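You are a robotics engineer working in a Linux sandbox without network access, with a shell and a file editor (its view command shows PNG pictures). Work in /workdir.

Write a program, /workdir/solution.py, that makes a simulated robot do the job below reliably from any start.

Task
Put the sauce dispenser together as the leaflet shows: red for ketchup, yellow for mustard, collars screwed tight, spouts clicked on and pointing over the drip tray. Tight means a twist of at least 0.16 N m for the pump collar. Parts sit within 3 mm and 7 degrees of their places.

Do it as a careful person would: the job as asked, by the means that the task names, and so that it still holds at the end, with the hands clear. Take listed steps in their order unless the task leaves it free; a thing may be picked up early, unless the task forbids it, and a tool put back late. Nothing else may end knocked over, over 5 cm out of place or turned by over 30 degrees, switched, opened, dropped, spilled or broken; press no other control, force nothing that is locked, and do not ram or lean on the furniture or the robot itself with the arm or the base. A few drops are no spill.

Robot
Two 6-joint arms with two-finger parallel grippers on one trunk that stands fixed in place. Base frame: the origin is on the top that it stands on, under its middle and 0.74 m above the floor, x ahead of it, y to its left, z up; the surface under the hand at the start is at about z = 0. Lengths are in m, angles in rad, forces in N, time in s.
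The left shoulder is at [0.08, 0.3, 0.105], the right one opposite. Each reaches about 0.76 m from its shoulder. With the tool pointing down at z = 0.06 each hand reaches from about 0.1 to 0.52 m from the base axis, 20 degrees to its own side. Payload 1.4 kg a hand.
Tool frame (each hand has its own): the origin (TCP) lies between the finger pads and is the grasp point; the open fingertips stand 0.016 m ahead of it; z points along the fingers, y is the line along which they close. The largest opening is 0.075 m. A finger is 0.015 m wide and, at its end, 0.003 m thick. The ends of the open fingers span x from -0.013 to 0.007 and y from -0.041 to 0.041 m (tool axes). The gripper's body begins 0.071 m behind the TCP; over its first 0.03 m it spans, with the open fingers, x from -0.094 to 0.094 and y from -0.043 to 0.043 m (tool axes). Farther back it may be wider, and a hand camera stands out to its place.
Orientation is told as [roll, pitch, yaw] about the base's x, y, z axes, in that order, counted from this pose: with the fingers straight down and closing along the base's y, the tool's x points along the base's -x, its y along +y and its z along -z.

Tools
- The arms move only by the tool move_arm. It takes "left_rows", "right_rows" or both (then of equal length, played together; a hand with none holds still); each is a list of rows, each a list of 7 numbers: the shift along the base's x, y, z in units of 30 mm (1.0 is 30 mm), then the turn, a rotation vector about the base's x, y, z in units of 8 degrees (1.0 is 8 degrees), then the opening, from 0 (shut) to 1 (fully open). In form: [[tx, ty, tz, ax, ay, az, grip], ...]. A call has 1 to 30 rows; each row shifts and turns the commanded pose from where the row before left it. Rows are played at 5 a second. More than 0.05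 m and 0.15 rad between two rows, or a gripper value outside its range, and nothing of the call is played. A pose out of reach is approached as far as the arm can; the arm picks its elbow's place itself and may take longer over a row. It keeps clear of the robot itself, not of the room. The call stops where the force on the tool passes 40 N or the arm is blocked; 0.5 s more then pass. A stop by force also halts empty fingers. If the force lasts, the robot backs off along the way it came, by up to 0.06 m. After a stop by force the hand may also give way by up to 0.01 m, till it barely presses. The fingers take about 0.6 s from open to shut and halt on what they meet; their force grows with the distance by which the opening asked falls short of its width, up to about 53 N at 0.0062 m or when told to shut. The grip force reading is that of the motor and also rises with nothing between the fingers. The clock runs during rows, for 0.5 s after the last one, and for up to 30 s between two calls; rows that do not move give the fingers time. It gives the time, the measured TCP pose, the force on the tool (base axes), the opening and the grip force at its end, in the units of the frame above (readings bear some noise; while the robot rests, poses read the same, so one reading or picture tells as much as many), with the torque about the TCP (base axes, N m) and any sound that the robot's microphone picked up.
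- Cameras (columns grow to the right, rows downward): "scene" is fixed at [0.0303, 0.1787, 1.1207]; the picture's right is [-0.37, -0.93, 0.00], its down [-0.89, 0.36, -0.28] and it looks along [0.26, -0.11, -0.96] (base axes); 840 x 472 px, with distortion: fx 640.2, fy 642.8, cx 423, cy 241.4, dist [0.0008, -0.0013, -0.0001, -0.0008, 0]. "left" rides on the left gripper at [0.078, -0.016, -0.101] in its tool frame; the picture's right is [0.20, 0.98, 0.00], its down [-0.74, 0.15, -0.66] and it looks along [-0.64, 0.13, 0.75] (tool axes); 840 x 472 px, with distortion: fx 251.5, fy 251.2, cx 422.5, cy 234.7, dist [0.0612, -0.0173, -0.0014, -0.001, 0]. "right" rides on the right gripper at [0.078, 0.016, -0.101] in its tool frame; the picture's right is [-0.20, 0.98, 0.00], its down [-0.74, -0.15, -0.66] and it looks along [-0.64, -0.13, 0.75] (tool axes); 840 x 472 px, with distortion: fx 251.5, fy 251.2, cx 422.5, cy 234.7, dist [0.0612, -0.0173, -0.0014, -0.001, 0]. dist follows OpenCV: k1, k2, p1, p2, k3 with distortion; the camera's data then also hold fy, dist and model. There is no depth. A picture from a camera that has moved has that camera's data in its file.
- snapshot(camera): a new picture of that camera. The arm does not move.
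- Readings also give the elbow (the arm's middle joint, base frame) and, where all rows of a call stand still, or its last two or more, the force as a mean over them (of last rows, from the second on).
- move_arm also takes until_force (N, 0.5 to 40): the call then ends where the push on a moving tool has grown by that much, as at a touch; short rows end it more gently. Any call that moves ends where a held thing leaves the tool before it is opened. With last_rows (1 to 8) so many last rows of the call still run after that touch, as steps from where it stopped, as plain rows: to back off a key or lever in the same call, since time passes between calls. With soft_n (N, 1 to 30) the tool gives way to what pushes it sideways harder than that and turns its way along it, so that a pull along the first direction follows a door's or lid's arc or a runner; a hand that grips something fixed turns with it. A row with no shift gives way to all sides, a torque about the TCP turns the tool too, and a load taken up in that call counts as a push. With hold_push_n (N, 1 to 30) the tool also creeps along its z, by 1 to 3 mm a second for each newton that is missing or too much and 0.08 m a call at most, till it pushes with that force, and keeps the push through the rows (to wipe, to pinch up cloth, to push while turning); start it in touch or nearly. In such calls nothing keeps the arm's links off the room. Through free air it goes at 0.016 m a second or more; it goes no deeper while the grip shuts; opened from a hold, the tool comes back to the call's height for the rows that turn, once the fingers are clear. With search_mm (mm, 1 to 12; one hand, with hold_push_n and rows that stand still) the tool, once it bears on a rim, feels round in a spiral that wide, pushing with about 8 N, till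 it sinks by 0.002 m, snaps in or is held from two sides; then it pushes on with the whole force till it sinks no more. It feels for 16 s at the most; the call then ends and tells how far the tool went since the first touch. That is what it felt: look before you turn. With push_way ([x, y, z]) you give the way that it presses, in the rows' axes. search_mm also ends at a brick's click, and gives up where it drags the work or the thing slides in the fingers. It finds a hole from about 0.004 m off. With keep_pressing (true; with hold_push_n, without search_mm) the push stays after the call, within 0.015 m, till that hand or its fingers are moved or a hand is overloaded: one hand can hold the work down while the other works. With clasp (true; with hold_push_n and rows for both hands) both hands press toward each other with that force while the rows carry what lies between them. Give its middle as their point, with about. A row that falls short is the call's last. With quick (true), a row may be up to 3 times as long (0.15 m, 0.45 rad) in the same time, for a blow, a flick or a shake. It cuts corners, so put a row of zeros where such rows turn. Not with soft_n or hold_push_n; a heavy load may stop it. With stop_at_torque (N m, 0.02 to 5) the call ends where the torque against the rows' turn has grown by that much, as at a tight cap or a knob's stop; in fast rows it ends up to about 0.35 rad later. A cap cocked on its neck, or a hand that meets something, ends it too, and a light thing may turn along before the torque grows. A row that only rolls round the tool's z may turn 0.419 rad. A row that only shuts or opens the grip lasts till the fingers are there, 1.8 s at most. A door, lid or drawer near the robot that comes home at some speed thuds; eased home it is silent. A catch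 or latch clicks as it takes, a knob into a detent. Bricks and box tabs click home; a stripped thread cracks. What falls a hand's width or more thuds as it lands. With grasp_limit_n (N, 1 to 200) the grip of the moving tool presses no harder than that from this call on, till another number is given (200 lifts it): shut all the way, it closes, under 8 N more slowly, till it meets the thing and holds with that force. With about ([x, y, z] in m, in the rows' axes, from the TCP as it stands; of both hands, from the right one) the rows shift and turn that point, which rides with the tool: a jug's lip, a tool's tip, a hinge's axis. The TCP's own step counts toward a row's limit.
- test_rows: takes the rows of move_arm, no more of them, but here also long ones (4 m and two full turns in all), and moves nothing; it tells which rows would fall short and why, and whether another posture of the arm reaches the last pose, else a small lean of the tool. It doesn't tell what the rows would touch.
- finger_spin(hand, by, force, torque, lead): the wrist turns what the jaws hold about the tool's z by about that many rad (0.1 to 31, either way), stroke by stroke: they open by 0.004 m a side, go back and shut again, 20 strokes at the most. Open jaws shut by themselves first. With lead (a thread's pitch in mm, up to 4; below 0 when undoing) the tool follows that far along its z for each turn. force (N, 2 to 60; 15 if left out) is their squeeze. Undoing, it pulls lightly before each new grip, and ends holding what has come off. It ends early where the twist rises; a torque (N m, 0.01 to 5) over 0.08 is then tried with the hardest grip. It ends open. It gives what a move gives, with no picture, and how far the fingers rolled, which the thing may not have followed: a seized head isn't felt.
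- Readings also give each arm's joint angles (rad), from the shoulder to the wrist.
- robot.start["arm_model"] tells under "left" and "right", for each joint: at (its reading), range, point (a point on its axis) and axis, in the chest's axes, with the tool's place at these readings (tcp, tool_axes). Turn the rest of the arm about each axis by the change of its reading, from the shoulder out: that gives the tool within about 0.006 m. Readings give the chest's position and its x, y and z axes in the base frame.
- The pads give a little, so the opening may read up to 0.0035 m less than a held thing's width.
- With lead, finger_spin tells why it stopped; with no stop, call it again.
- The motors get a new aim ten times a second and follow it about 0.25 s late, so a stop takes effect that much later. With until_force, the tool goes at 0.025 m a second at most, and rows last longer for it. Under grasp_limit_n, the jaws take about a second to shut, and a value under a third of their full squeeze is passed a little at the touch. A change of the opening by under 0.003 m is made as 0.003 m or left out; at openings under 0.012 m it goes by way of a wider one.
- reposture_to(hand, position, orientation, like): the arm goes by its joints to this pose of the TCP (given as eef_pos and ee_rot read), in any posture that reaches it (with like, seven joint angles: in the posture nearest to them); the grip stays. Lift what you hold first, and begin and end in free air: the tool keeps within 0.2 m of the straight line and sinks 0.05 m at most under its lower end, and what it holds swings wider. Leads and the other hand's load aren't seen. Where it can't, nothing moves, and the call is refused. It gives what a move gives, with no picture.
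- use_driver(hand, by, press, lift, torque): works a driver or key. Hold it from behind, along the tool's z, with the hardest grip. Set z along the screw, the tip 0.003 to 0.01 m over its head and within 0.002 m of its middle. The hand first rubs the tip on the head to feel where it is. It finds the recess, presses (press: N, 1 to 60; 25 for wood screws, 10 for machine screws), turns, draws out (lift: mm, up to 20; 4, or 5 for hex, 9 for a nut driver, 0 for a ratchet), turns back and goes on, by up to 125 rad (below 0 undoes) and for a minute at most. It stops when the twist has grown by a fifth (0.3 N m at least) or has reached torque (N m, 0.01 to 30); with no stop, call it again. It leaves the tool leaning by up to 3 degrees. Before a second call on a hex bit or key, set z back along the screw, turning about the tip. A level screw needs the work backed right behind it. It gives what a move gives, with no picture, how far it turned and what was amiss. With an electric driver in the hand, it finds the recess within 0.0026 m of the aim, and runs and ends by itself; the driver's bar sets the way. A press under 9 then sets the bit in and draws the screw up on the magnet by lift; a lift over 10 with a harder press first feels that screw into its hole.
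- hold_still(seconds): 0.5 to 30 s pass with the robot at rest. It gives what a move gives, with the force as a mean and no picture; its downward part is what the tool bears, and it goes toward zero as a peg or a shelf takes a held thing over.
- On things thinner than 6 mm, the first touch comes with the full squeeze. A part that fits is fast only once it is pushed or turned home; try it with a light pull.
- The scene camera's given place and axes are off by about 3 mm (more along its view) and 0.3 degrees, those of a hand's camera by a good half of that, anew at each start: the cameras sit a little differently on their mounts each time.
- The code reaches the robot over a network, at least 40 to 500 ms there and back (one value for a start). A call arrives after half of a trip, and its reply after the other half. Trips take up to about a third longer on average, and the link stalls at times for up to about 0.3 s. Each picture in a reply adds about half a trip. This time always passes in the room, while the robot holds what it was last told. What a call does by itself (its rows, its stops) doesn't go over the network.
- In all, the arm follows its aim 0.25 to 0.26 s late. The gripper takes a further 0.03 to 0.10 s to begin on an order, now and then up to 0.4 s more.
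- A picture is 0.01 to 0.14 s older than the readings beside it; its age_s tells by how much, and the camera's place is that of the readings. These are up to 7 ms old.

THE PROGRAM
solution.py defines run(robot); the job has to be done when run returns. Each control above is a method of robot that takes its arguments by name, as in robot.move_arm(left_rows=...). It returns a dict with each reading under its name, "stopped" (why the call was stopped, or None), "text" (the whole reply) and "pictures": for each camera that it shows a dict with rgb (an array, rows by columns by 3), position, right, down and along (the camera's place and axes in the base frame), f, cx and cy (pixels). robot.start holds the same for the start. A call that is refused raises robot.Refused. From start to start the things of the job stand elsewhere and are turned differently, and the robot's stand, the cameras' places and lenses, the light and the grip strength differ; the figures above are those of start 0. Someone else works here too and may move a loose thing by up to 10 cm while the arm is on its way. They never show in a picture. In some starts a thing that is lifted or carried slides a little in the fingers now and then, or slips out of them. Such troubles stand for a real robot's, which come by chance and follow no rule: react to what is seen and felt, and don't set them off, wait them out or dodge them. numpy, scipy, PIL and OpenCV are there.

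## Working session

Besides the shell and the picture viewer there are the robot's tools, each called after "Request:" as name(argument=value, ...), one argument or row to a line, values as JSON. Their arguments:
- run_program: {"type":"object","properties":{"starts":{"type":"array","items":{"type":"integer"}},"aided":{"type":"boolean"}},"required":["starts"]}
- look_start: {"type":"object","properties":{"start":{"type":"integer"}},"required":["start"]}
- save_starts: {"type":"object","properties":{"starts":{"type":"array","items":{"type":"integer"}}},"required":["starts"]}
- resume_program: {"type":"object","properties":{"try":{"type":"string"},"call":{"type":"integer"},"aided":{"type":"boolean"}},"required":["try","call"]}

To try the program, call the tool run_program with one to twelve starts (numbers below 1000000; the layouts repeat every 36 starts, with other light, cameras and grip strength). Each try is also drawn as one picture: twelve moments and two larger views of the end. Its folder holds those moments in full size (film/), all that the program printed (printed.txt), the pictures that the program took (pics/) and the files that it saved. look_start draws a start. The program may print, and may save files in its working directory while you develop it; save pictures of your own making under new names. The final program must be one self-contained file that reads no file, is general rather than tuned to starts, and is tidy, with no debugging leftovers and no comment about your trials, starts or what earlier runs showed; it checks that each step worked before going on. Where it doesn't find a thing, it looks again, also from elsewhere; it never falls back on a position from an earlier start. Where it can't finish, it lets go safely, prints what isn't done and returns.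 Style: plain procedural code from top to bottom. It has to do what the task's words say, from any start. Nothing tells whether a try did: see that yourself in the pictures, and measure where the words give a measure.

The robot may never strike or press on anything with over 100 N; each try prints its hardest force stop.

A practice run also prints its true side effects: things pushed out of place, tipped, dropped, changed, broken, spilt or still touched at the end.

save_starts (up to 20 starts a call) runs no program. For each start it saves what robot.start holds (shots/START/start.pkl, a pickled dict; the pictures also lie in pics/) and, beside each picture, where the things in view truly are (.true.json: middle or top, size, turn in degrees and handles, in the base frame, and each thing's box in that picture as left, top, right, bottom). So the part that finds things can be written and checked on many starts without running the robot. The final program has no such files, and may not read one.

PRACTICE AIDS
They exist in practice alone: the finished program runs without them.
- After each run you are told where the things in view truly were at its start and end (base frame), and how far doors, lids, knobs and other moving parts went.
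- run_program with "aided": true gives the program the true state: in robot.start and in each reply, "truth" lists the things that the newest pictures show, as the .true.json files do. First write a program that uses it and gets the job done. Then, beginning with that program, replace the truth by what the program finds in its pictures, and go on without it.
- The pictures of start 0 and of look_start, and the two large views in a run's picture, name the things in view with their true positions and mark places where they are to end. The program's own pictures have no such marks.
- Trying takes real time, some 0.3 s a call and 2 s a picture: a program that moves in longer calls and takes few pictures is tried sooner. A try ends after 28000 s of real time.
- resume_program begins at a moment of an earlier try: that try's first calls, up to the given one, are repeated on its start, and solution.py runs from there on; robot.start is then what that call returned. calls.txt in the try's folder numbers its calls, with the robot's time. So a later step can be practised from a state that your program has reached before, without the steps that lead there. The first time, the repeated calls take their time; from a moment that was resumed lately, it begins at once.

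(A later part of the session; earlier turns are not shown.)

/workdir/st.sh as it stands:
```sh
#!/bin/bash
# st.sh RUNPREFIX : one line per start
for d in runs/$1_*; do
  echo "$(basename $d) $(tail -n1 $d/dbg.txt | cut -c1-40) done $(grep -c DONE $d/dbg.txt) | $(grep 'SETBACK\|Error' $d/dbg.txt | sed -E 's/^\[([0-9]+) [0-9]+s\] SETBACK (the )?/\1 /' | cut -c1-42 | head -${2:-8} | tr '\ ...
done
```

```bash
cd /workdir && cp -r src old/src_057 && ./st.sh 057 2>&1 | tail -60; wc -l src/*
```

```text
057_start125 [620 736s] cpu 75 rss 426 done 7 | 
057_start143 [383 529s] cpu 75 rss 439 done 7 | 
057_start149 [414 681s] cpu 71 rss 427 done 7 | 
057_start151 [397 596s] cpu 76 rss 424 done 7 | 100 tray is no longer where it was;
057_start164 [388 564s] cpu 74 rss 425 done 7 | 
057_start168 [374 612s] cpu 74 rss 435 done 7 | 
057_start20 [441 626s] cpu 75 rss 435 done 7 | 
057_start200 [406 598s] cpu 72 rss 435 done 7 | 319 spring is no longer where it was;
057_start92 [436 558s] cpu 72 rss 434 done 7 | 
    74 src/a_head.py
   176 src/b_shapes.py
   112 src/c_arm.py
   166 src/d_motion.py
   251 src/e_sight.py
   151 src/f_plan.py
   341 src/g_find.py
   156 src/h_calib.py
   274 src/i_grasp.py
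   820 src/j_handle.py
   171 src/k_job.py
  2692 total
```

```bash
cd /workdir && awk '{print $2,$3}' runs/057_start125/calls.txt | head -5; head -30 runs/057_start125/calls.txt | cut -c1-150; cut -c1-170 runs/057_start125/dbg.txt | awk 'NR%1==0' | sed -n 1,140p
```

```text
0.8 s
3.4 s
4.2 s
6.8 s
7.6 s
1 0.8 s reposture_to
2 3.4 s move_arm
3 4.2 s reposture_to
4 6.8 s move_arm
5 7.6 s reposture_to
6 9.2 s move_arm
7 10.0 s reposture_to
8 11.6 s move_arm
9 11.6 s snapshot
10 12.5 s reposture_to
11 15.3 s move_arm
12 16.1 s reposture_to
13 18.9 s move_arm
14 19.0 s snapshot
15 29.0 s reposture_to
16 30.8 s move_arm
17 30.9 s snapshot
18 31.8 s reposture_to
19 34.4 s move_arm
20 34.4 s snapshot
21 35.3 s reposture_to
22 37.8 s move_arm
23 37.9 s snapshot
24 38.7 s reposture_to
25 42.3 s move_arm
26 44.5 s reposture_to
27 46.5 s move_arm
28 46.5 s snapshot
29 47.4 s reposture_to
30 49.8 s move_arm
[14 19s]     refit dispenser [0.43 0.77 0.55 0.59 0.41 0.48 0.42 0.5  0.41]
[14 19s]     refit dispenser [0.47 0.79 0.76 0.61 0.56 0.63 0.49 0.53 0.6 ]
[14 19s]     refit dispenser [0.4  0.42 0.43 0.41 0.44 0.41 0.44 0.37 0.38]
[14 19s]   found dispenser None [1.58 1.57 1.57 1.36] [0.363 0.029] err [ 4.1 -0.7 -0.  -0.1]
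[14 19s]   found tray None [1.68 1.67 0.73] [0.545 0.232] err [ 3.9 -1.7  1.2 -0.8]
[14 19s]   found plunger red [1.34 0.89] [ 0.557 -0.04 ] err [ 4.2 -1.   0. ]
[14 19s]   found plunger yellow [1.2] [0.407 0.358] err [ 4.9 -1.8 -0. ]
[14 19s]   found spout red [1.39 1.39 1.38 1.38] [0.273 0.195] err [ 6.6 -1.4 -0.  -0.9]
[14 19s]   found spout yellow [1.28 1.28 1.26 1.24] [ 0.521 -0.1  ] err [ 3.2  0.4 -0.  -0.8]
[14 19s]   found rest None [1.46 1.45 1.08] [ 0.484 -0.26 ] err None
[14 19s]   found collar None [1.49 1.47 0.96] [0.329 0.32 ] err [ 5.9 -1.4 -0. ]
[14 19s]   found collar None [1.47 0.96] [ 0.184 -0.168] err [ 5.3 -0.5 -0. ]
[14 19s]   found barrel None [1.5 1.3] [0.562 0.472] err [ 4.9 -2.5 -0.5]
[14 19s]   found barrel None [1.3] [ 0.217 -0.075] err [ 5.5  0.1 -0.5]
[14 19s]   found ball None [1.34 1.33] [ 0.358 -0.145] err [ 5.   1.  -0.5]
[14 19s]   found ball None [1.33] [0.564 0.048] err [ 5.  -1.  -0.5]
[14 19s]   found spring None [1.22 0.98] [0.485 0.027] err [ 4. -1.  0.]
[14 19s]   found spring None [0.98] [0.202 0.327] err [ 6. -2.  0.]
[14 19s] MAP [('rest', None)] missing []
[36 58s] calibration [0.79 0.81 0.82 0.84 0.86 0.85 0.   0.85 0.84]
[36 58s]    {'left': (array([ 0.28, -0.49, -0.19, -1.96, -0.06,  0.26]), array([-5.5, -0.6, -0.8,  0.1,  1.7, -0.4])), 'right': (array([-0.04, -0.14, -0.02, -5.38,  0.66,
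[36 58s]   found dispenser None [1.56 1.56 1.56 1.55] [0.36  0.029] err [ 1.3 -0.9  0.  -0.2]
[36 58s]   found tray None [1.67 1.67 1.67] [0.542 0.233] err [ 0.9 -1.4  1.2 -0.2]
[36 58s]   found plunger red [1.44 1.44] [ 0.554 -0.041] err [ 0.6 -1.9 -0. ]
[36 58s]   found plunger yellow [1.47 1.47] [0.405 0.36 ] err [ 2.7 -0.4 -0. ]
[36 58s]   found spout red [1.42 1.42 1.42 1.42] [0.27  0.197] err [ 4.   0.3  0.  -0.1]
[36 58s]   found spout yellow [1.26 1.26 1.25 1.25] [ 0.519 -0.101] err [ 0.6 -0.3 -0.  -0.6]
[36 58s]   found rest None [1.61 1.61 1.61 0.77] [ 0.48  -0.261] err [ 0.5 -1.1 -0.  -0.2]
[36 58s]   found collar None [1.53 1.52] [0.326 0.321] err [ 2.9 -0.2 -0. ]
[36 58s]   found collar None [1.64 1.64] [ 0.18  -0.169] err [ 0.9 -1.5 -0. ]
[36 58s]   found barrel None [1.58 1.58] [0.56  0.473] err [ 3.1 -1.4 -0.5]
[36 58s]   found barrel None [1.42 1.41] [ 0.213 -0.076] err [ 1.5 -0.5 -0.5]
[36 58s]   found ball None [1.35 1.35] [ 0.354 -0.147] err [ 1.  -1.  -0.5]
[36 58s]   found ball None [1.33 1.33] [0.562 0.048] err [ 3.  -1.  -0.5]
[36 58s]   found spring None [1.21 1.21] [0.482 0.027] err [ 1. -1.  0.]
[36 58s]   found spring None [1.1 1.1] [0.199 0.331] err [3. 2. 0.]
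[36 58s] MAP [] missing []
[70 132s] calibration [0.78 0.81 0.81 0.83 0.85 0.85 0.   0.85 0.85 0.86 0.84 0.84 0.85 0.84 0.81 0.77 0.84 0.84 0.81]
[70 132s]    {'left': (array([-0.41, -0.22, -0.41, -1.48,  0.83,  0.89]), array([-5.6, -0.6, -0.7,  0.7,  2.1,  0.4])), 'right': (array([ 0.19, -0.16, -0.15, -4.74,  0.66
[70 132s]   found ball None [1.38 1.38] [ 0.354 -0.147] err [ 1.  -1.  -0.5]
[70 132s]   found ball None [1.37 1.37] [0.561 0.048] err [ 2.  -1.  -0.5]
[70 132s]   found spring None [1.23 1.23] [0.483 0.027] err [ 2. -1.  0.]
[70 132s]   found spring None [1.19 1.19] [0.198 0.329] err [2. 0. 0.]
[70 132s] MAP [] missing []
[71 132s] PICK tray left 2.58 tilt 18 18 at [0.542 0.234] to [0.308 0.03  0.005] 
[75 155s]   loose tray 0.66 0.8 [ 0.38  -1.344 -0.   ] err [ 0.9 -1.8  1.2  0.2]
[79 159s]   loose tray 0.64 0.7 [ 0.27  -2.313 -0.   ] err [ 1.2 -4.2  1.2  0.1]
[81 162s]   miss [ 0.522  0.558 -1.749]
[84 164s]     slid? 0.66 0.78 [ 0.163  1.116 -0.87   1.185 -0.175  0.259]
[84 164s]   lifted 1.9 held 0.55 0.66 [-0.068  0.495 -0.229  0.597 -0.517  0.251] err [ 1.7 -2.5  0.1  0.4]
[88 180s]     refit dispenser [0.46 0.64 0.59 0.7  0.64 0.49 0.39 0.41 0.44]
[98 188s]   lined 2 5 0.8 bear 0.72 [ 0.497 -3.215  0.074 -0.276 -0.279  0.103] held 0.76 0.74 [ 0.078  0.026 -0.235  0.788  0.913 -0.165] rel (array([-0.1,  0.3,  0.1]),
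[106 195s]   touch [48.6, 43.7, 40.8, 37.6, 37.1, 36.5] [-7.6 -1.9  5. ] (array([-0.6,  0.3,  0. ]), 10) ('drip tray', [0.307, 0.023, 0.026], -91.0, 10, [0.004, 0.047])
[107 197s]   slid True [-9.  -4.   3.5] (5, np.int64(12)) [-7.3 -2.4  4.8] [11.5 -4.4  0.5] [0.4, -0.6, 1.8]
[108 198s]   slid True [-4.  -4.   3.5] (5, np.int64(12)) [-6.2 -3.1  4.7] [12.1 -5.3  0.6] [0.1, -1.2, 0.5]
[109 200s]   slid True [ 1.  -4.   3.5] (5, np.int64(12)) [-1.2 -2.8  4.5] [12.2 -5.5  0.6] [-0.3, 1.0, 0.8]
[110 202s]   slid True [ 6.  -4.   3.5] (5, np.int64(12)) [ 1.8 -2.7  4.8] [11.9 -5.7  0.7] [0.6, -1.4, 1.2]
[111 203s]   slid True [11.  -4.   3.5] (5, np.int64(12)) [ 3.1 -2.9  4.9] [11.8 -6.4  0.1] [-1.0, -0.6, -1.0]
[112 205s]   slid True [16.  -4.   3.5] (5, np.int64(12)) [ 3.5 -2.9  4.9] [11.9 -7.2 -0.3] [0.3, -3.3, 0.7]
[113 208s]   slid True [ 0.  -4.   3.5] (-2, np.int64(12)) [-0.2 -3.1  5.3] [11.5  1.4 -0.6] [-0.8, 1.4, -0.1]
[114 210s]   slid True [0.  1.  3.5] (-2, np.int64(12)) [-0.3 -1.3  5.6] [12.5  1.8 -0.3] [0.8, 1.3, 0.8]
[115 211s]   slid True [0.  6.  3.5] (-2, np.int64(12)) [-1.5  1.5  5.4] [12.5  1.7 -0.1] [1.4, -0.5, 0.1]
[116 213s]   slid True [ 0.  11.   3.5] (-2, np.int64(12)) [-1.2  2.6  5.9] [13.8  1.8  0.2] [1.3, -0.7, -1.2]
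[117 215s]   slid True [ 0.  16.   3.5] (-2, np.int64(12)) [-1.   3.3  7.3] [14.2  1.8  0.2] [3.9, -0.9, -0.4]
[118 219s]   slid True [0.  3.3 3.5] (-2.5, 0) [-0.4  2.4  6.2] [0.6 2.1 0.4] [-0.4, 0.8, 0.3]
[119 220s]   slid True [-5.   3.3  3.5] (-2.5, 0) [-2.   2.6  7.7] [-0.   2.8  0.2] [0.4, 2.1, 2.3]
[120 222s]   slid True [-10.    3.3   3.5] (-2.5, 0) [-2.1  2.9  6.9] [-0.1  3.2  0.1] [-0.2, 2.1, 1.6]
[121 224s]   slid True [-15.    3.3   3.5] (-2.5, 0) [-2.1  3.8  8.7] [0.2 4.3 0.4] [-1.4, 5.7, 2.1]
[122 225s]   slid True [2.2 3.3 3.5] (-2, 0) [0.1 2.3 8.2] [0.7 2.  0.4] [1.3, -1.8, 2.8]
[123 227s]   slid True [2.2 8.3 3.5] (-2, 0) [-0.3  2.9  8.1] [1.  1.7 0.1] [1.3, -1.4, 2.4]
[124 229s]   slid True [ 2.2 13.3  3.5] (-2, 0) [-0.5  3.8  8. ] [2.2 1.1 0. ] [2.4, 0.8, 1.1]
[124 229s]   walls 3.507720996568209 3.3468918159607894 -2.116771708652168
[124 229s]   again 3.773533771849205
[125 230s]   slid True [ 2.2 -1.9  2.5] (-2, 0) [0.6 1.7 7.8] [-0.2  1.7  0.3] [-2.0, 1.0, 1.4]
[128 233s]   seated 0.9 [-1.224  0.521 -0.346  0.062 -0.639  0.086] bear 0.75 [-0.172 -3.87   0.538 -0.736  0.251  0.198] ('drip tray', [0.306, 0.029, 0.015], -90.0, 0, [
[128 233s] DONE tray front
[129 233s] PICK barrel left 1.27 tilt 27 27 at [ 0.213 -0.075] to [0.391 0.09  0.031] 
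[132 239s]   loose barrel 0.64 0.85 [ 0.155 -2.844  0.   ] err [ 1.5 -2.9 -0.5]
[135 243s]   loose barrel 0.64 0.8 [-0.932  0.265  0.   ] err [ 0.6 -2.7 -0.5]
[136 244s]   miss [-0.198  0.568 -0.944]
[139 247s]     slid? 0.65 0.77 [-0.22  -0.136 -0.017 -0.216  0.509  0.004]
[139 247s]     slid? 0.77 0.85 [-0.065 -0.122 -0.106 -0.114  0.267  0.002]
[139 247s]   lifted 35.0 held 0.40 0.65 [ 0.013  0.102 -0.141 -0.344  0.843  0.006] err [-0.1 -3.4 -0.2]
[141 254s]   high bear 0.82 [-0.234  0.206 -0.432 -0.03  -0.031  0.118] held 0.88 0.89 [-0.448  0.351  0.504 -0.062 -0.063 -0.003] rel (array([ 1.2, -0.7, -1.5]), 0) aim 
[146 258s]   lined 1 1 1.1 bear 0.84 [-0.135  0.248 -0.277  0.002 -0.041  0.059] held 0.88 0.90 [-0.502  0.383  0.544 -0.038 -0.085 -0.003] rel (array([ 1. , -0.3, -1.4])
[151 263s]   sunk True [206.4, 203.3, 200.4, 196.8] [-0.074 -1.115 -8.725] [ 0.182 -0.964 -8.725]
[156 270s]   lowered [-0.176 -0.349 -3.088] [0.1, -0.7, -0.7]
[159 273s]   seated 0.82 [-0.147  0.032 -0.079 -0.039 -0.074  0.   ] bear 0.80 [-0.856 -1.268 -0.008 -0.094 -0.24  -0.068] ('pump barrel', [0.389, 0.09, 0.078], -1.0, 0, 
[159 273s] DONE barrel red
[160 273s] PICK barrel left 1.62 tilt 33 33 at [0.559 0.474] to [ 0.391 -0.03   0.031] 
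[163 279s]   loose barrel 0.69 0.85 [-0.689 -1.814  0.   ] err [ 1.4 -2.  -0.5]
[167 283s]   loose barrel 0.68 0.77 [-0.559  0.399  0.   ] err [ 0.9 -1.6 -0.5]
[170 287s]   miss [-0.374  0.216 -1.798]
[173 290s]   lifted 34.1 held 0.43 0.92 [-0.524  0.652 -0.005  0.546  0.109  0.002] err [ 0.9 -0.5  0.7]
[176 300s]   high bear 0.80 [ 0.029  0.166  0.305 -0.225  0.091  0.243] held 0.88 0.89 [ 0.074 -0.101 -0.092  0.095  0.065 -0.   ] rel (array([-0.2, -0.1, -0.2]), 1) aim 
[186 308s]     slid? 0.78 0.9 [-1.127  0.584  0.094  0.371  0.671 -0.007]
[195 315s]   lined 4 11 0.9 bear 0.81 [-0.958 -0.34   0.47  -0.227 -0.076  0.379] held 0.88 0.88 [ 0.048 -0.012 -0.02   0.002  0.04   0.   ] rel (array([-0.4, -0.4,  0.1]
[202 322s]   sunk True [206.5, 206.3, 202.8, 199.9, 199.8, 193.2] [ -1.436   0.897 -12.481] [ -0.672   0.086 -12.481]
[206 328s]   lowered [-1.2   -0.324 -1.725] [2.8, -3.0, 2.1]
[209 331s]   seated 0.81 [ 0.178 -0.171  0.203  0.157  0.11  -0.   ] bear 0.74 [-1.645 -0.994  0.646 -0.359 -0.041  0.025] ('pump barrel', [0.39, -0.03, 0.078], -60.0, 0,
[209 331s] DONE barrel yellow
[210 331s] PICK ball right 1.75 tilt 0 36 at [ 0.354 -0.147] to [0.391 0.09  0.132] 
[215 342s]   loose ball 0.66 0.57 [2.295 1.804 0.   ] err [ 3.3  0.8 -0.5]
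[224 353s]   touched [20.3, 18.1, 14.2, 14.0, 13.9] -2.3 slack -0.2
[225 353s]   loose ball 0.55 0.46 [-2.562  0.425  0.   ] err [ 1.7  0.5 -0.5]
[227 355s]   miss [ 0.074 -0.862 -0.635]
[230 360s]   lifted 17.6 held 0.88 0.88 [ 0.048 -0.012 -0.02   0.002  0.04   0.   ] err [ 1.8  0.5 31. ]
[239 372s]   lined 1 2 1.0 bear 0.72 [-3.363  1.531 -0.039 -0.104 -0.15  -0.294] held 0.88 0.88 [ 0.048 -0.012 -0.02   0.002  0.04   0.   ] rel (array([ 1.6,  1.1, -0.6])
[242 376s]   mouth 0.8 bear 0.79 [-2.579  1.034  0.282  0.438 -0.015  0.021]
[242 376s] DONE ball red
[243 376s] PICK ball left 4.46 tilt 42 30 at [0.561 0.048] to [ 0.391 -0.03   0.132] 
[248 388s]   loose ball 0.7 0.87 [-3.299 -1.292  0.   ] err [-1.3 -2.3 -0.5]
[257 398s]   touched [21.8, 18.4, 18.3, 13.9, 13.8, 13.4] -2.6 slack 0.4
[261 402s]   miss [-0.499 -0.331 -0.621]
[264 407s]   lifted 17.6 held 0.88 0.88 [ 0.048 -0.012 -0.02   0.002  0.04   0.   ] err [ 1.5 -5.8 22.2]
[272 418s]   lined 1 1 0.3 bear 0.74 [-1.251 -1.813  0.104 -0.057  0.184 -0.043] held 0.88 0.88 [ 0.048 -0.012 -0.02   0.002  0.04   0.   ] rel (array([ 2.3, -3.9, -2.5])
[275 422s]   mouth 0.79 bear 0.75 [-0.927 -1.411  0.201 -0.141  0.037 -0.13 ]
[275 422s] DONE ball yellow
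[276 422s] PICK spring left 1.8 tilt 21 21 at [0.198 0.329] to [0.391 0.09  0.108] 
[279 429s]   loose spring 0.47 0.84 [-2.638  1.507  0.   ] err [-0.6  1.5  0. ]
[282 432s]   loose spring 0.57 0.85 [ 0.264 -0.496  0.   ] err [-0.4  1.   0. ]
[285 436s]   miss [0.827 0.55  0.803]
[288 438s]   lifted 24.8 held 0.54 0.95 [-0.703 -0.035  0.04   0.18   0.162  0.   ] err [-0.7  1.1  0.2]
[290 445s]   high bear 0.81 [-3.129 -0.996 -2.515  0.352  0.094 -0.427] held 0.88 0.88 [ 0.006 -0.035 -0.018  0.081 -0.028 -0.   ] rel (array([-0.2, -0.7,  1.3]), 0) aim 
[319 467s]   lined 7 17 0.4 bear 0.76 [-2.501  0.597 -2.66   0.349  0.055 -0.249] held 0.88 0.88 [ 0.006 -0.035 -0.018  0.081 -0.028 -0.   ] rel (array([ 0.3, -1.1,  1.5]
[324 472s]   sunk False [167.4, 165.7, 165.3, 165.2] [-0.355 -0.403  1.41 ] [-0.081 -0.143  1.41 ]
[326 473s]   high bear 0.81 [-2.739  0.01  -2.39   0.374  0.058 -0.364] held 0.76 0.76 [ 0.015 -0.147  0.037  0.004 -0.031 -0.   ] rel (array([-0.6, -0.6,  0.6]), 0) aim 
[355 495s]   lined 7 18 0.4 bear 0.76 [-2.78   0.105 -2.525  0.386  0.049 -0.344] held 0.76 0.76 [ 0.015 -0.147  0.037  0.004 -0.031 -0.   ] rel (array([-0.1, -1.4,  2.2]
[360 500s]   sunk False [169.2, 165.9, 164.9, 164.9] [ 0.413 -0.995  1.205] [ 0.623 -0.595  1.205]
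[362 501s]   high bear 0.78 [-3.077 -0.205 -2.641  0.374  0.01  -0.447] held 0.84 0.89 [-0.017 -0.011 -0.049  0.106  0.016 -0.001] rel (array([ 0.4, -0.1,  0.8]), 0) aim 
[393 526s]   lined 7 20 0.9 bear 0.74 [-2.835 -0.156 -2.525  0.358  0.085 -0.277] held 0.84 0.89 [-0.017 -0.011 -0.049  0.106  0.016 -0.001] rel (array([ 1. , -1.6,  0.7]
[399 531s]   sunk False [167.6, 165.9, 165.1, 164.9, 164.6] [0.422 0.749 1.271] [0.474 1.382 1.271]
[401 533s]   high bear 0.77 [-2.752 -0.015 -2.643  0.376  0.083 -0.321] held 0.75 0.78 [-0.038 -0.061  0.003  0.077  0.034 -0.001] rel (array([ 0.4, -0.2,  0.6]), 1) aim 
[433 558s]   lined 7 21 0.2 bear 0.78 [-2.871 -0.089 -2.345  0.358  0.06  -0.304] held 0.75 0.78 [-0.038 -0.061  0.003  0.077  0.034 -0.001] rel (array([ 0.7, -1.4,  1. ]
[438 563s]   sunk False [168.5, 165.7, 165.0, 164.8] [-0.797 -1.768  0.986] [-0.716 -0.61   0.986]
[440 564s]   high bear 0.77 [-3.25  -0.787 -2.764  0.386  0.006 -0.493] held 0.82 0.72 [-0.01  -0.08  -0.004  0.073 -0.019 -0.001] rel (array([-0.3, -0.9,  0.9]), 0) aim 
[472 589s]   lined 7 21 0.9 bear 0.78 [-3.006 -0.202 -2.475  0.372  0.121 -0.323] held 0.82 0.72 [-0.01  -0.08  -0.004  0.073 -0.019 -0.001] rel (array([ 1.1, -1.2,  0.8]
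[477 594s]   sunk False [167.0, 165.2, 165.1, 165.0] [-1.009  0.892  1.202] [-1.094  0.824  1.202]
[479 595s]   high bear 0.79 [-2.855  0.041 -2.638  0.363  0.053 -0.383] held 0.82 0.79 [-0.005 -0.115  0.021  0.065 -0.048  0.   ] rel (array([ 0.3, -0.4,  1.1]), 1) aim 
[507 616s]   lined 7 17 1.6 bear 0.77 [-2.821  0.216 -2.517  0.329  0.    -0.266] held 0.82 0.79 [-0.005 -0.115  0.021  0.065 -0.048  0.   ] rel (array([-0.1, -0.7,  1.2]
```

```bash
cd /workdir && sed -n '/^\[479/,$p' runs/057_start125/dbg.txt | cut -c1-330; sed -n '/^\[276/,/^\[362/p' runs/057_start125/dbg.txt | cut -c1-400; grep -n "^def " src/j_handle.py src/k_job.py
```

```text
[479 595s]   high bear 0.79 [-2.855  0.041 -2.638  0.363  0.053 -0.383] held 0.82 0.79 [-0.005 -0.115  0.021  0.065 -0.048  0.   ] rel (array([ 0.3, -0.4,  1.1]), 1) aim [ 1.392 -0.009  1.164]
[507 616s]   lined 7 17 1.6 bear 0.77 [-2.821  0.216 -2.517  0.329  0.    -0.266] held 0.82 0.79 [-0.005 -0.115  0.021  0.065 -0.048  0.   ] rel (array([-0.1, -0.7,  1.2]), 1)
[512 622s]   sunk False [170.3, 166.1, 165.6, 165.1] [ 0.826 -1.005  1.333] [0.669 0.194 1.333]
[514 623s]   high bear 0.76 [-3.205 -0.674 -2.498  0.384  0.014 -0.397] held 0.78 0.75 [-0.015 -0.128  0.035  0.036 -0.038 -0.   ] rel (array([ 0.4, -0.2,  1.4]), 1) aim [ 0.318 -2.02   1.251]
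[536 640s]   lined 5 14 1.2 bear 0.77 [-2.862 -0.298 -2.397  0.321 -0.009 -0.256] held 0.78 0.75 [-0.015 -0.128  0.035  0.036 -0.038 -0.   ] rel (array([ 0.1, -0.4,  1. ]), 1)
[541 645s]   sunk False [170.1, 165.4, 165.1, 164.7] [-0.302 -2.275  1.093] [ 0.037 -1.574  1.093]
[542 645s]   NOTE move_arm stopped in row 5 (left hand): it sank and bears again, or is held from two sides; the commanded pose is now the measured one the left tool went since the first touch: [-0.002, 0.0044, -0.0207] | stopped in row 5 (left hand): it sank and bears again, or is held from two sides; the commanded pose is now 
[542 660s]   searched True [  0.897  -0.951 -19.641] (array([  0.4,   1.2, -24.7]), 1)
[542 660s]   lowered [ 0.58   1.069 -1.641] [0.4, 1.2, 1.8]
[546 663s]   mouth 0.98 bear 0.85 [-3.325  0.898 -2.418 -0.062  0.111  0.182]
[546 663s] DONE spring red
[547 663s] PICK spring left 4.4 tilt 30 30 at [0.483 0.027] to [ 0.391 -0.03   0.108] 
[550 669s]   loose spring 0.14 0.78 [-2.236  0.99   0.   ] err [-0.2 -0.   0. ]
[555 675s]   loose spring 0.35 0.8 [-0.956 -1.203  0.   ] err [-1.2 -1.2  0. ]
[556 676s]   miss [-1.035  0.972 -0.266]
[559 679s]   lifted 25.1 held 0.57 0.70 [-0.341 -0.337  0.024  0.082 -0.007 -0.001] err [-1.6 -2.   0. ]
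[561 684s]   high bear 0.89 [-3.739  0.018 -0.92  -0.072 -0.09  -0.008] held 0.66 0.54 [-0.073 -0.079  0.039 -0.007 -0.025 -0.   ] rel (array([ 0.9, -1. ,  1.8]), 1) aim [0. 0. 0.]
[577 696s]   lined 3 9 0.6 bear 0.88 [-2.934  0.126 -1.162 -0.034 -0.041  0.08 ] held 0.66 0.54 [-0.073 -0.079  0.039 -0.007 -0.025 -0.   ] rel (array([ 0.3, -0.8,  1.3]), 0)
[580 700s]   sunk False [167.6, 165.4] [ 0.329 -0.54   1.761] [-0.372  0.087  1.761]
[582 701s]   high bear 0.92 [-2.903  0.597 -1.02   0.002 -0.006 -0.166] held 0.72 0.58 [-0.227 -0.298  0.178  0.061  0.051 -0.001] rel (array([ 0.1, -1. ,  1.3]), 0) aim [ 0.513 -0.381  1.671]
[609 721s]   lined 7 16 1.5 bear 0.93 [-2.821  0.4   -0.998 -0.045 -0.037  0.038] held 0.72 0.58 [-0.227 -0.298  0.178  0.061  0.051 -0.001] rel (array([ 0.2, -0.7,  1.5]), 1)
[615 727s]   sunk True [169.7, 164.4, 163.9, 159.8, 159.3] [ 0.18  -1.034 -4.798] [ 0.368 -0.156 -4.798]
[616 728s]   lowered [-0.822 -0.543 -2.813] [4.6, -1.2, 2.0]
[619 732s]   mouth 0.89 bear 0.85 [-2.871  1.314 -1.016 -0.281 -0.33  -0.116]
[619 732s] DONE spring yellow
[620 736s] cpu 75 rss 426
[276 422s] PICK spring left 1.8 tilt 21 21 at [0.198 0.329] to [0.391 0.09  0.108] 
[279 429s]   loose spring 0.47 0.84 [-2.638  1.507  0.   ] err [-0.6  1.5  0. ]
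[282 432s]   loose spring 0.57 0.85 [ 0.264 -0.496  0.   ] err [-0.4  1.   0. ]
[285 436s]   miss [0.827 0.55  0.803]
[288 438s]   lifted 24.8 held 0.54 0.95 [-0.703 -0.035  0.04   0.18   0.162  0.   ] err [-0.7  1.1  0.2]
[290 445s]   high bear 0.81 [-3.129 -0.996 -2.515  0.352  0.094 -0.427] held 0.88 0.88 [ 0.006 -0.035 -0.018  0.081 -0.028 -0.   ] rel (array([-0.2, -0.7,  1.3]), 0) aim [0. 0. 0.]
[319 467s]   lined 7 17 0.4 bear 0.76 [-2.501  0.597 -2.66   0.349  0.055 -0.249] held 0.88 0.88 [ 0.006 -0.035 -0.018  0.081 -0.028 -0.   ] rel (array([ 0.3, -1.1,  1.5]), 0)
[324 472s]   sunk False [167.4, 165.7, 165.3, 165.2] [-0.355 -0.403  1.41 ] [-0.081 -0.143  1.41 ]
[326 473s]   high bear 0.81 [-2.739  0.01  -2.39   0.374  0.058 -0.364] held 0.76 0.76 [ 0.015 -0.147  0.037  0.004 -0.031 -0.   ] rel (array([-0.6, -0.6,  0.6]), 0) aim [ 0.592 -0.4    1.357]
[355 495s]   lined 7 18 0.4 bear 0.76 [-2.78   0.105 -2.525  0.386  0.049 -0.344] held 0.76 0.76 [ 0.015 -0.147  0.037  0.004 -0.031 -0.   ] rel (array([-0.1, -1.4,  2.2]), 0)
[360 500s]   sunk False [169.2, 165.9, 164.9, 164.9] [ 0.413 -0.995  1.205] [ 0.623 -0.595  1.205]
[362 501s]   high bear 0.78 [-3.077 -0.205 -2.641  0.374  0.01  -0.447] held 0.84 0.89 [-0.017 -0.011 -0.049  0.106  0.016 -0.001] rel (array([ 0.4, -0.1,  0.8]), 0) aim [0.273 1.057 1.119]
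src/j_handle.py:9:def need(condition, trouble):
src/j_handle.py:14:def attempt(action, *arguments):
src/j_handle.py:25:def go_to(hand, tool):
src/j_handle.py:35:def ready_fingers(hand, opening, force=200):
src/j_handle.py:43:def add_slack(view, correction):
src/j_handle.py:51:def look_alikes(thing):
src/j_handle.py:60:def fit_loose(view, thing, lift):
src/j_handle.py:77:def see_loose(hand, thing, within, lift=1.5):
src/j_handle.py:115:def holding(hand):
src/j_handle.py:119:def fit_held(view):
src/j_handle.py:138:def check_held(view, just_lifted=False):
src/j_handle.py:157:def touch_table(hand, thing, eye):
src/j_handle.py:175:def squeezed(hand, thing, hold):
src/j_handle.py:184:def lift_clear(hand):
src/j_handle.py:191:def close_in(hand, goal):
src/j_handle.py:202:def bar(hand, thing):
src/j_handle.py:209:def pick(plan):
src/j_handle.py:245:def sink(hand, done, patience=2):
src/j_handle.py:262:def back_off(hand):
src/j_handle.py:266:def let_go(hand):
src/j_handle.py:278:def set_down(hand, spot):
src/j_handle.py:293:def put_aside(hand):
src/j_handle.py:310:def drag(thing):
src/j_handle.py:334:def seat_of(kind, place):
src/j_handle.py:338:def over_place(place, height):
src/j_handle.py:343:def fitted(kind, place):
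src/j_handle.py:347:def past_held(view):
src/j_handle.py:355:def take_bearings(hand, place, but=None):
src/j_handle.py:374:def find_rod(view, place):
src/j_handle.py:383:def mouth_of(kind, place):
src/j_handle.py:391:def sinking_slope(hand):
src/j_handle.py:397:def line_up(hand, place, goal, capture):
src/j_handle.py:433:def search(hand, width):
src/j_handle.py:439:def come_down(hand, place, goal, capture):
src/j_handle.py:448:def enter(hand, place, view, mouth, depth, capture):
src/j_handle.py:485:def lower(hand, goal):
src/j_handle.py:500:def push_command(hand, point, force):
src/j_handle.py:505:def lay_in(hand, place):
src/j_handle.py:564:def lean_back(hand, seat, in_hand):
src/j_handle.py:571:def click_on(hand, place):
src/j_handle.py:586:def check_dropped(hand, thing, place):
src/j_handle.py:599:def check_seated(hand, thing, place):
src/j_handle.py:614:def fit(hand, place):
src/j_handle.py:655:def plan_strokes(collar, place):
src/j_handle.py:672:def is_tight(hand, hold, idle):
src/j_handle.py:690:def screw_down(place):
src/j_handle.py:753:def views_onto(part):
src/j_handle.py:770:def measure_aim(spout):
src/j_handle.py:784:def turn_spout(spout, angle):
src/j_handle.py:812:def aim_spouts():
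src/k_job.py:9:def still_missing():
src/k_job.py:13:def scene_views():
src/k_job.py:24:def look_around(views):
src/k_job.py:38:def map_afresh(views, things):
src/k_job.py:48:def survey():
src/k_job.py:68:def find_again():
src/k_job.py:77:def parts_for(kind, place):
src/k_job.py:81:def look_harder(views, kind, place):
src/k_job.py:92:def bring(kind, place):
src/k_job.py:119:def recover():
src/k_job.py:137:def do_step(kind, place):
src/k_job.py:146:def carry_out(kind, place):
src/k_job.py:159:def run(robot):
```

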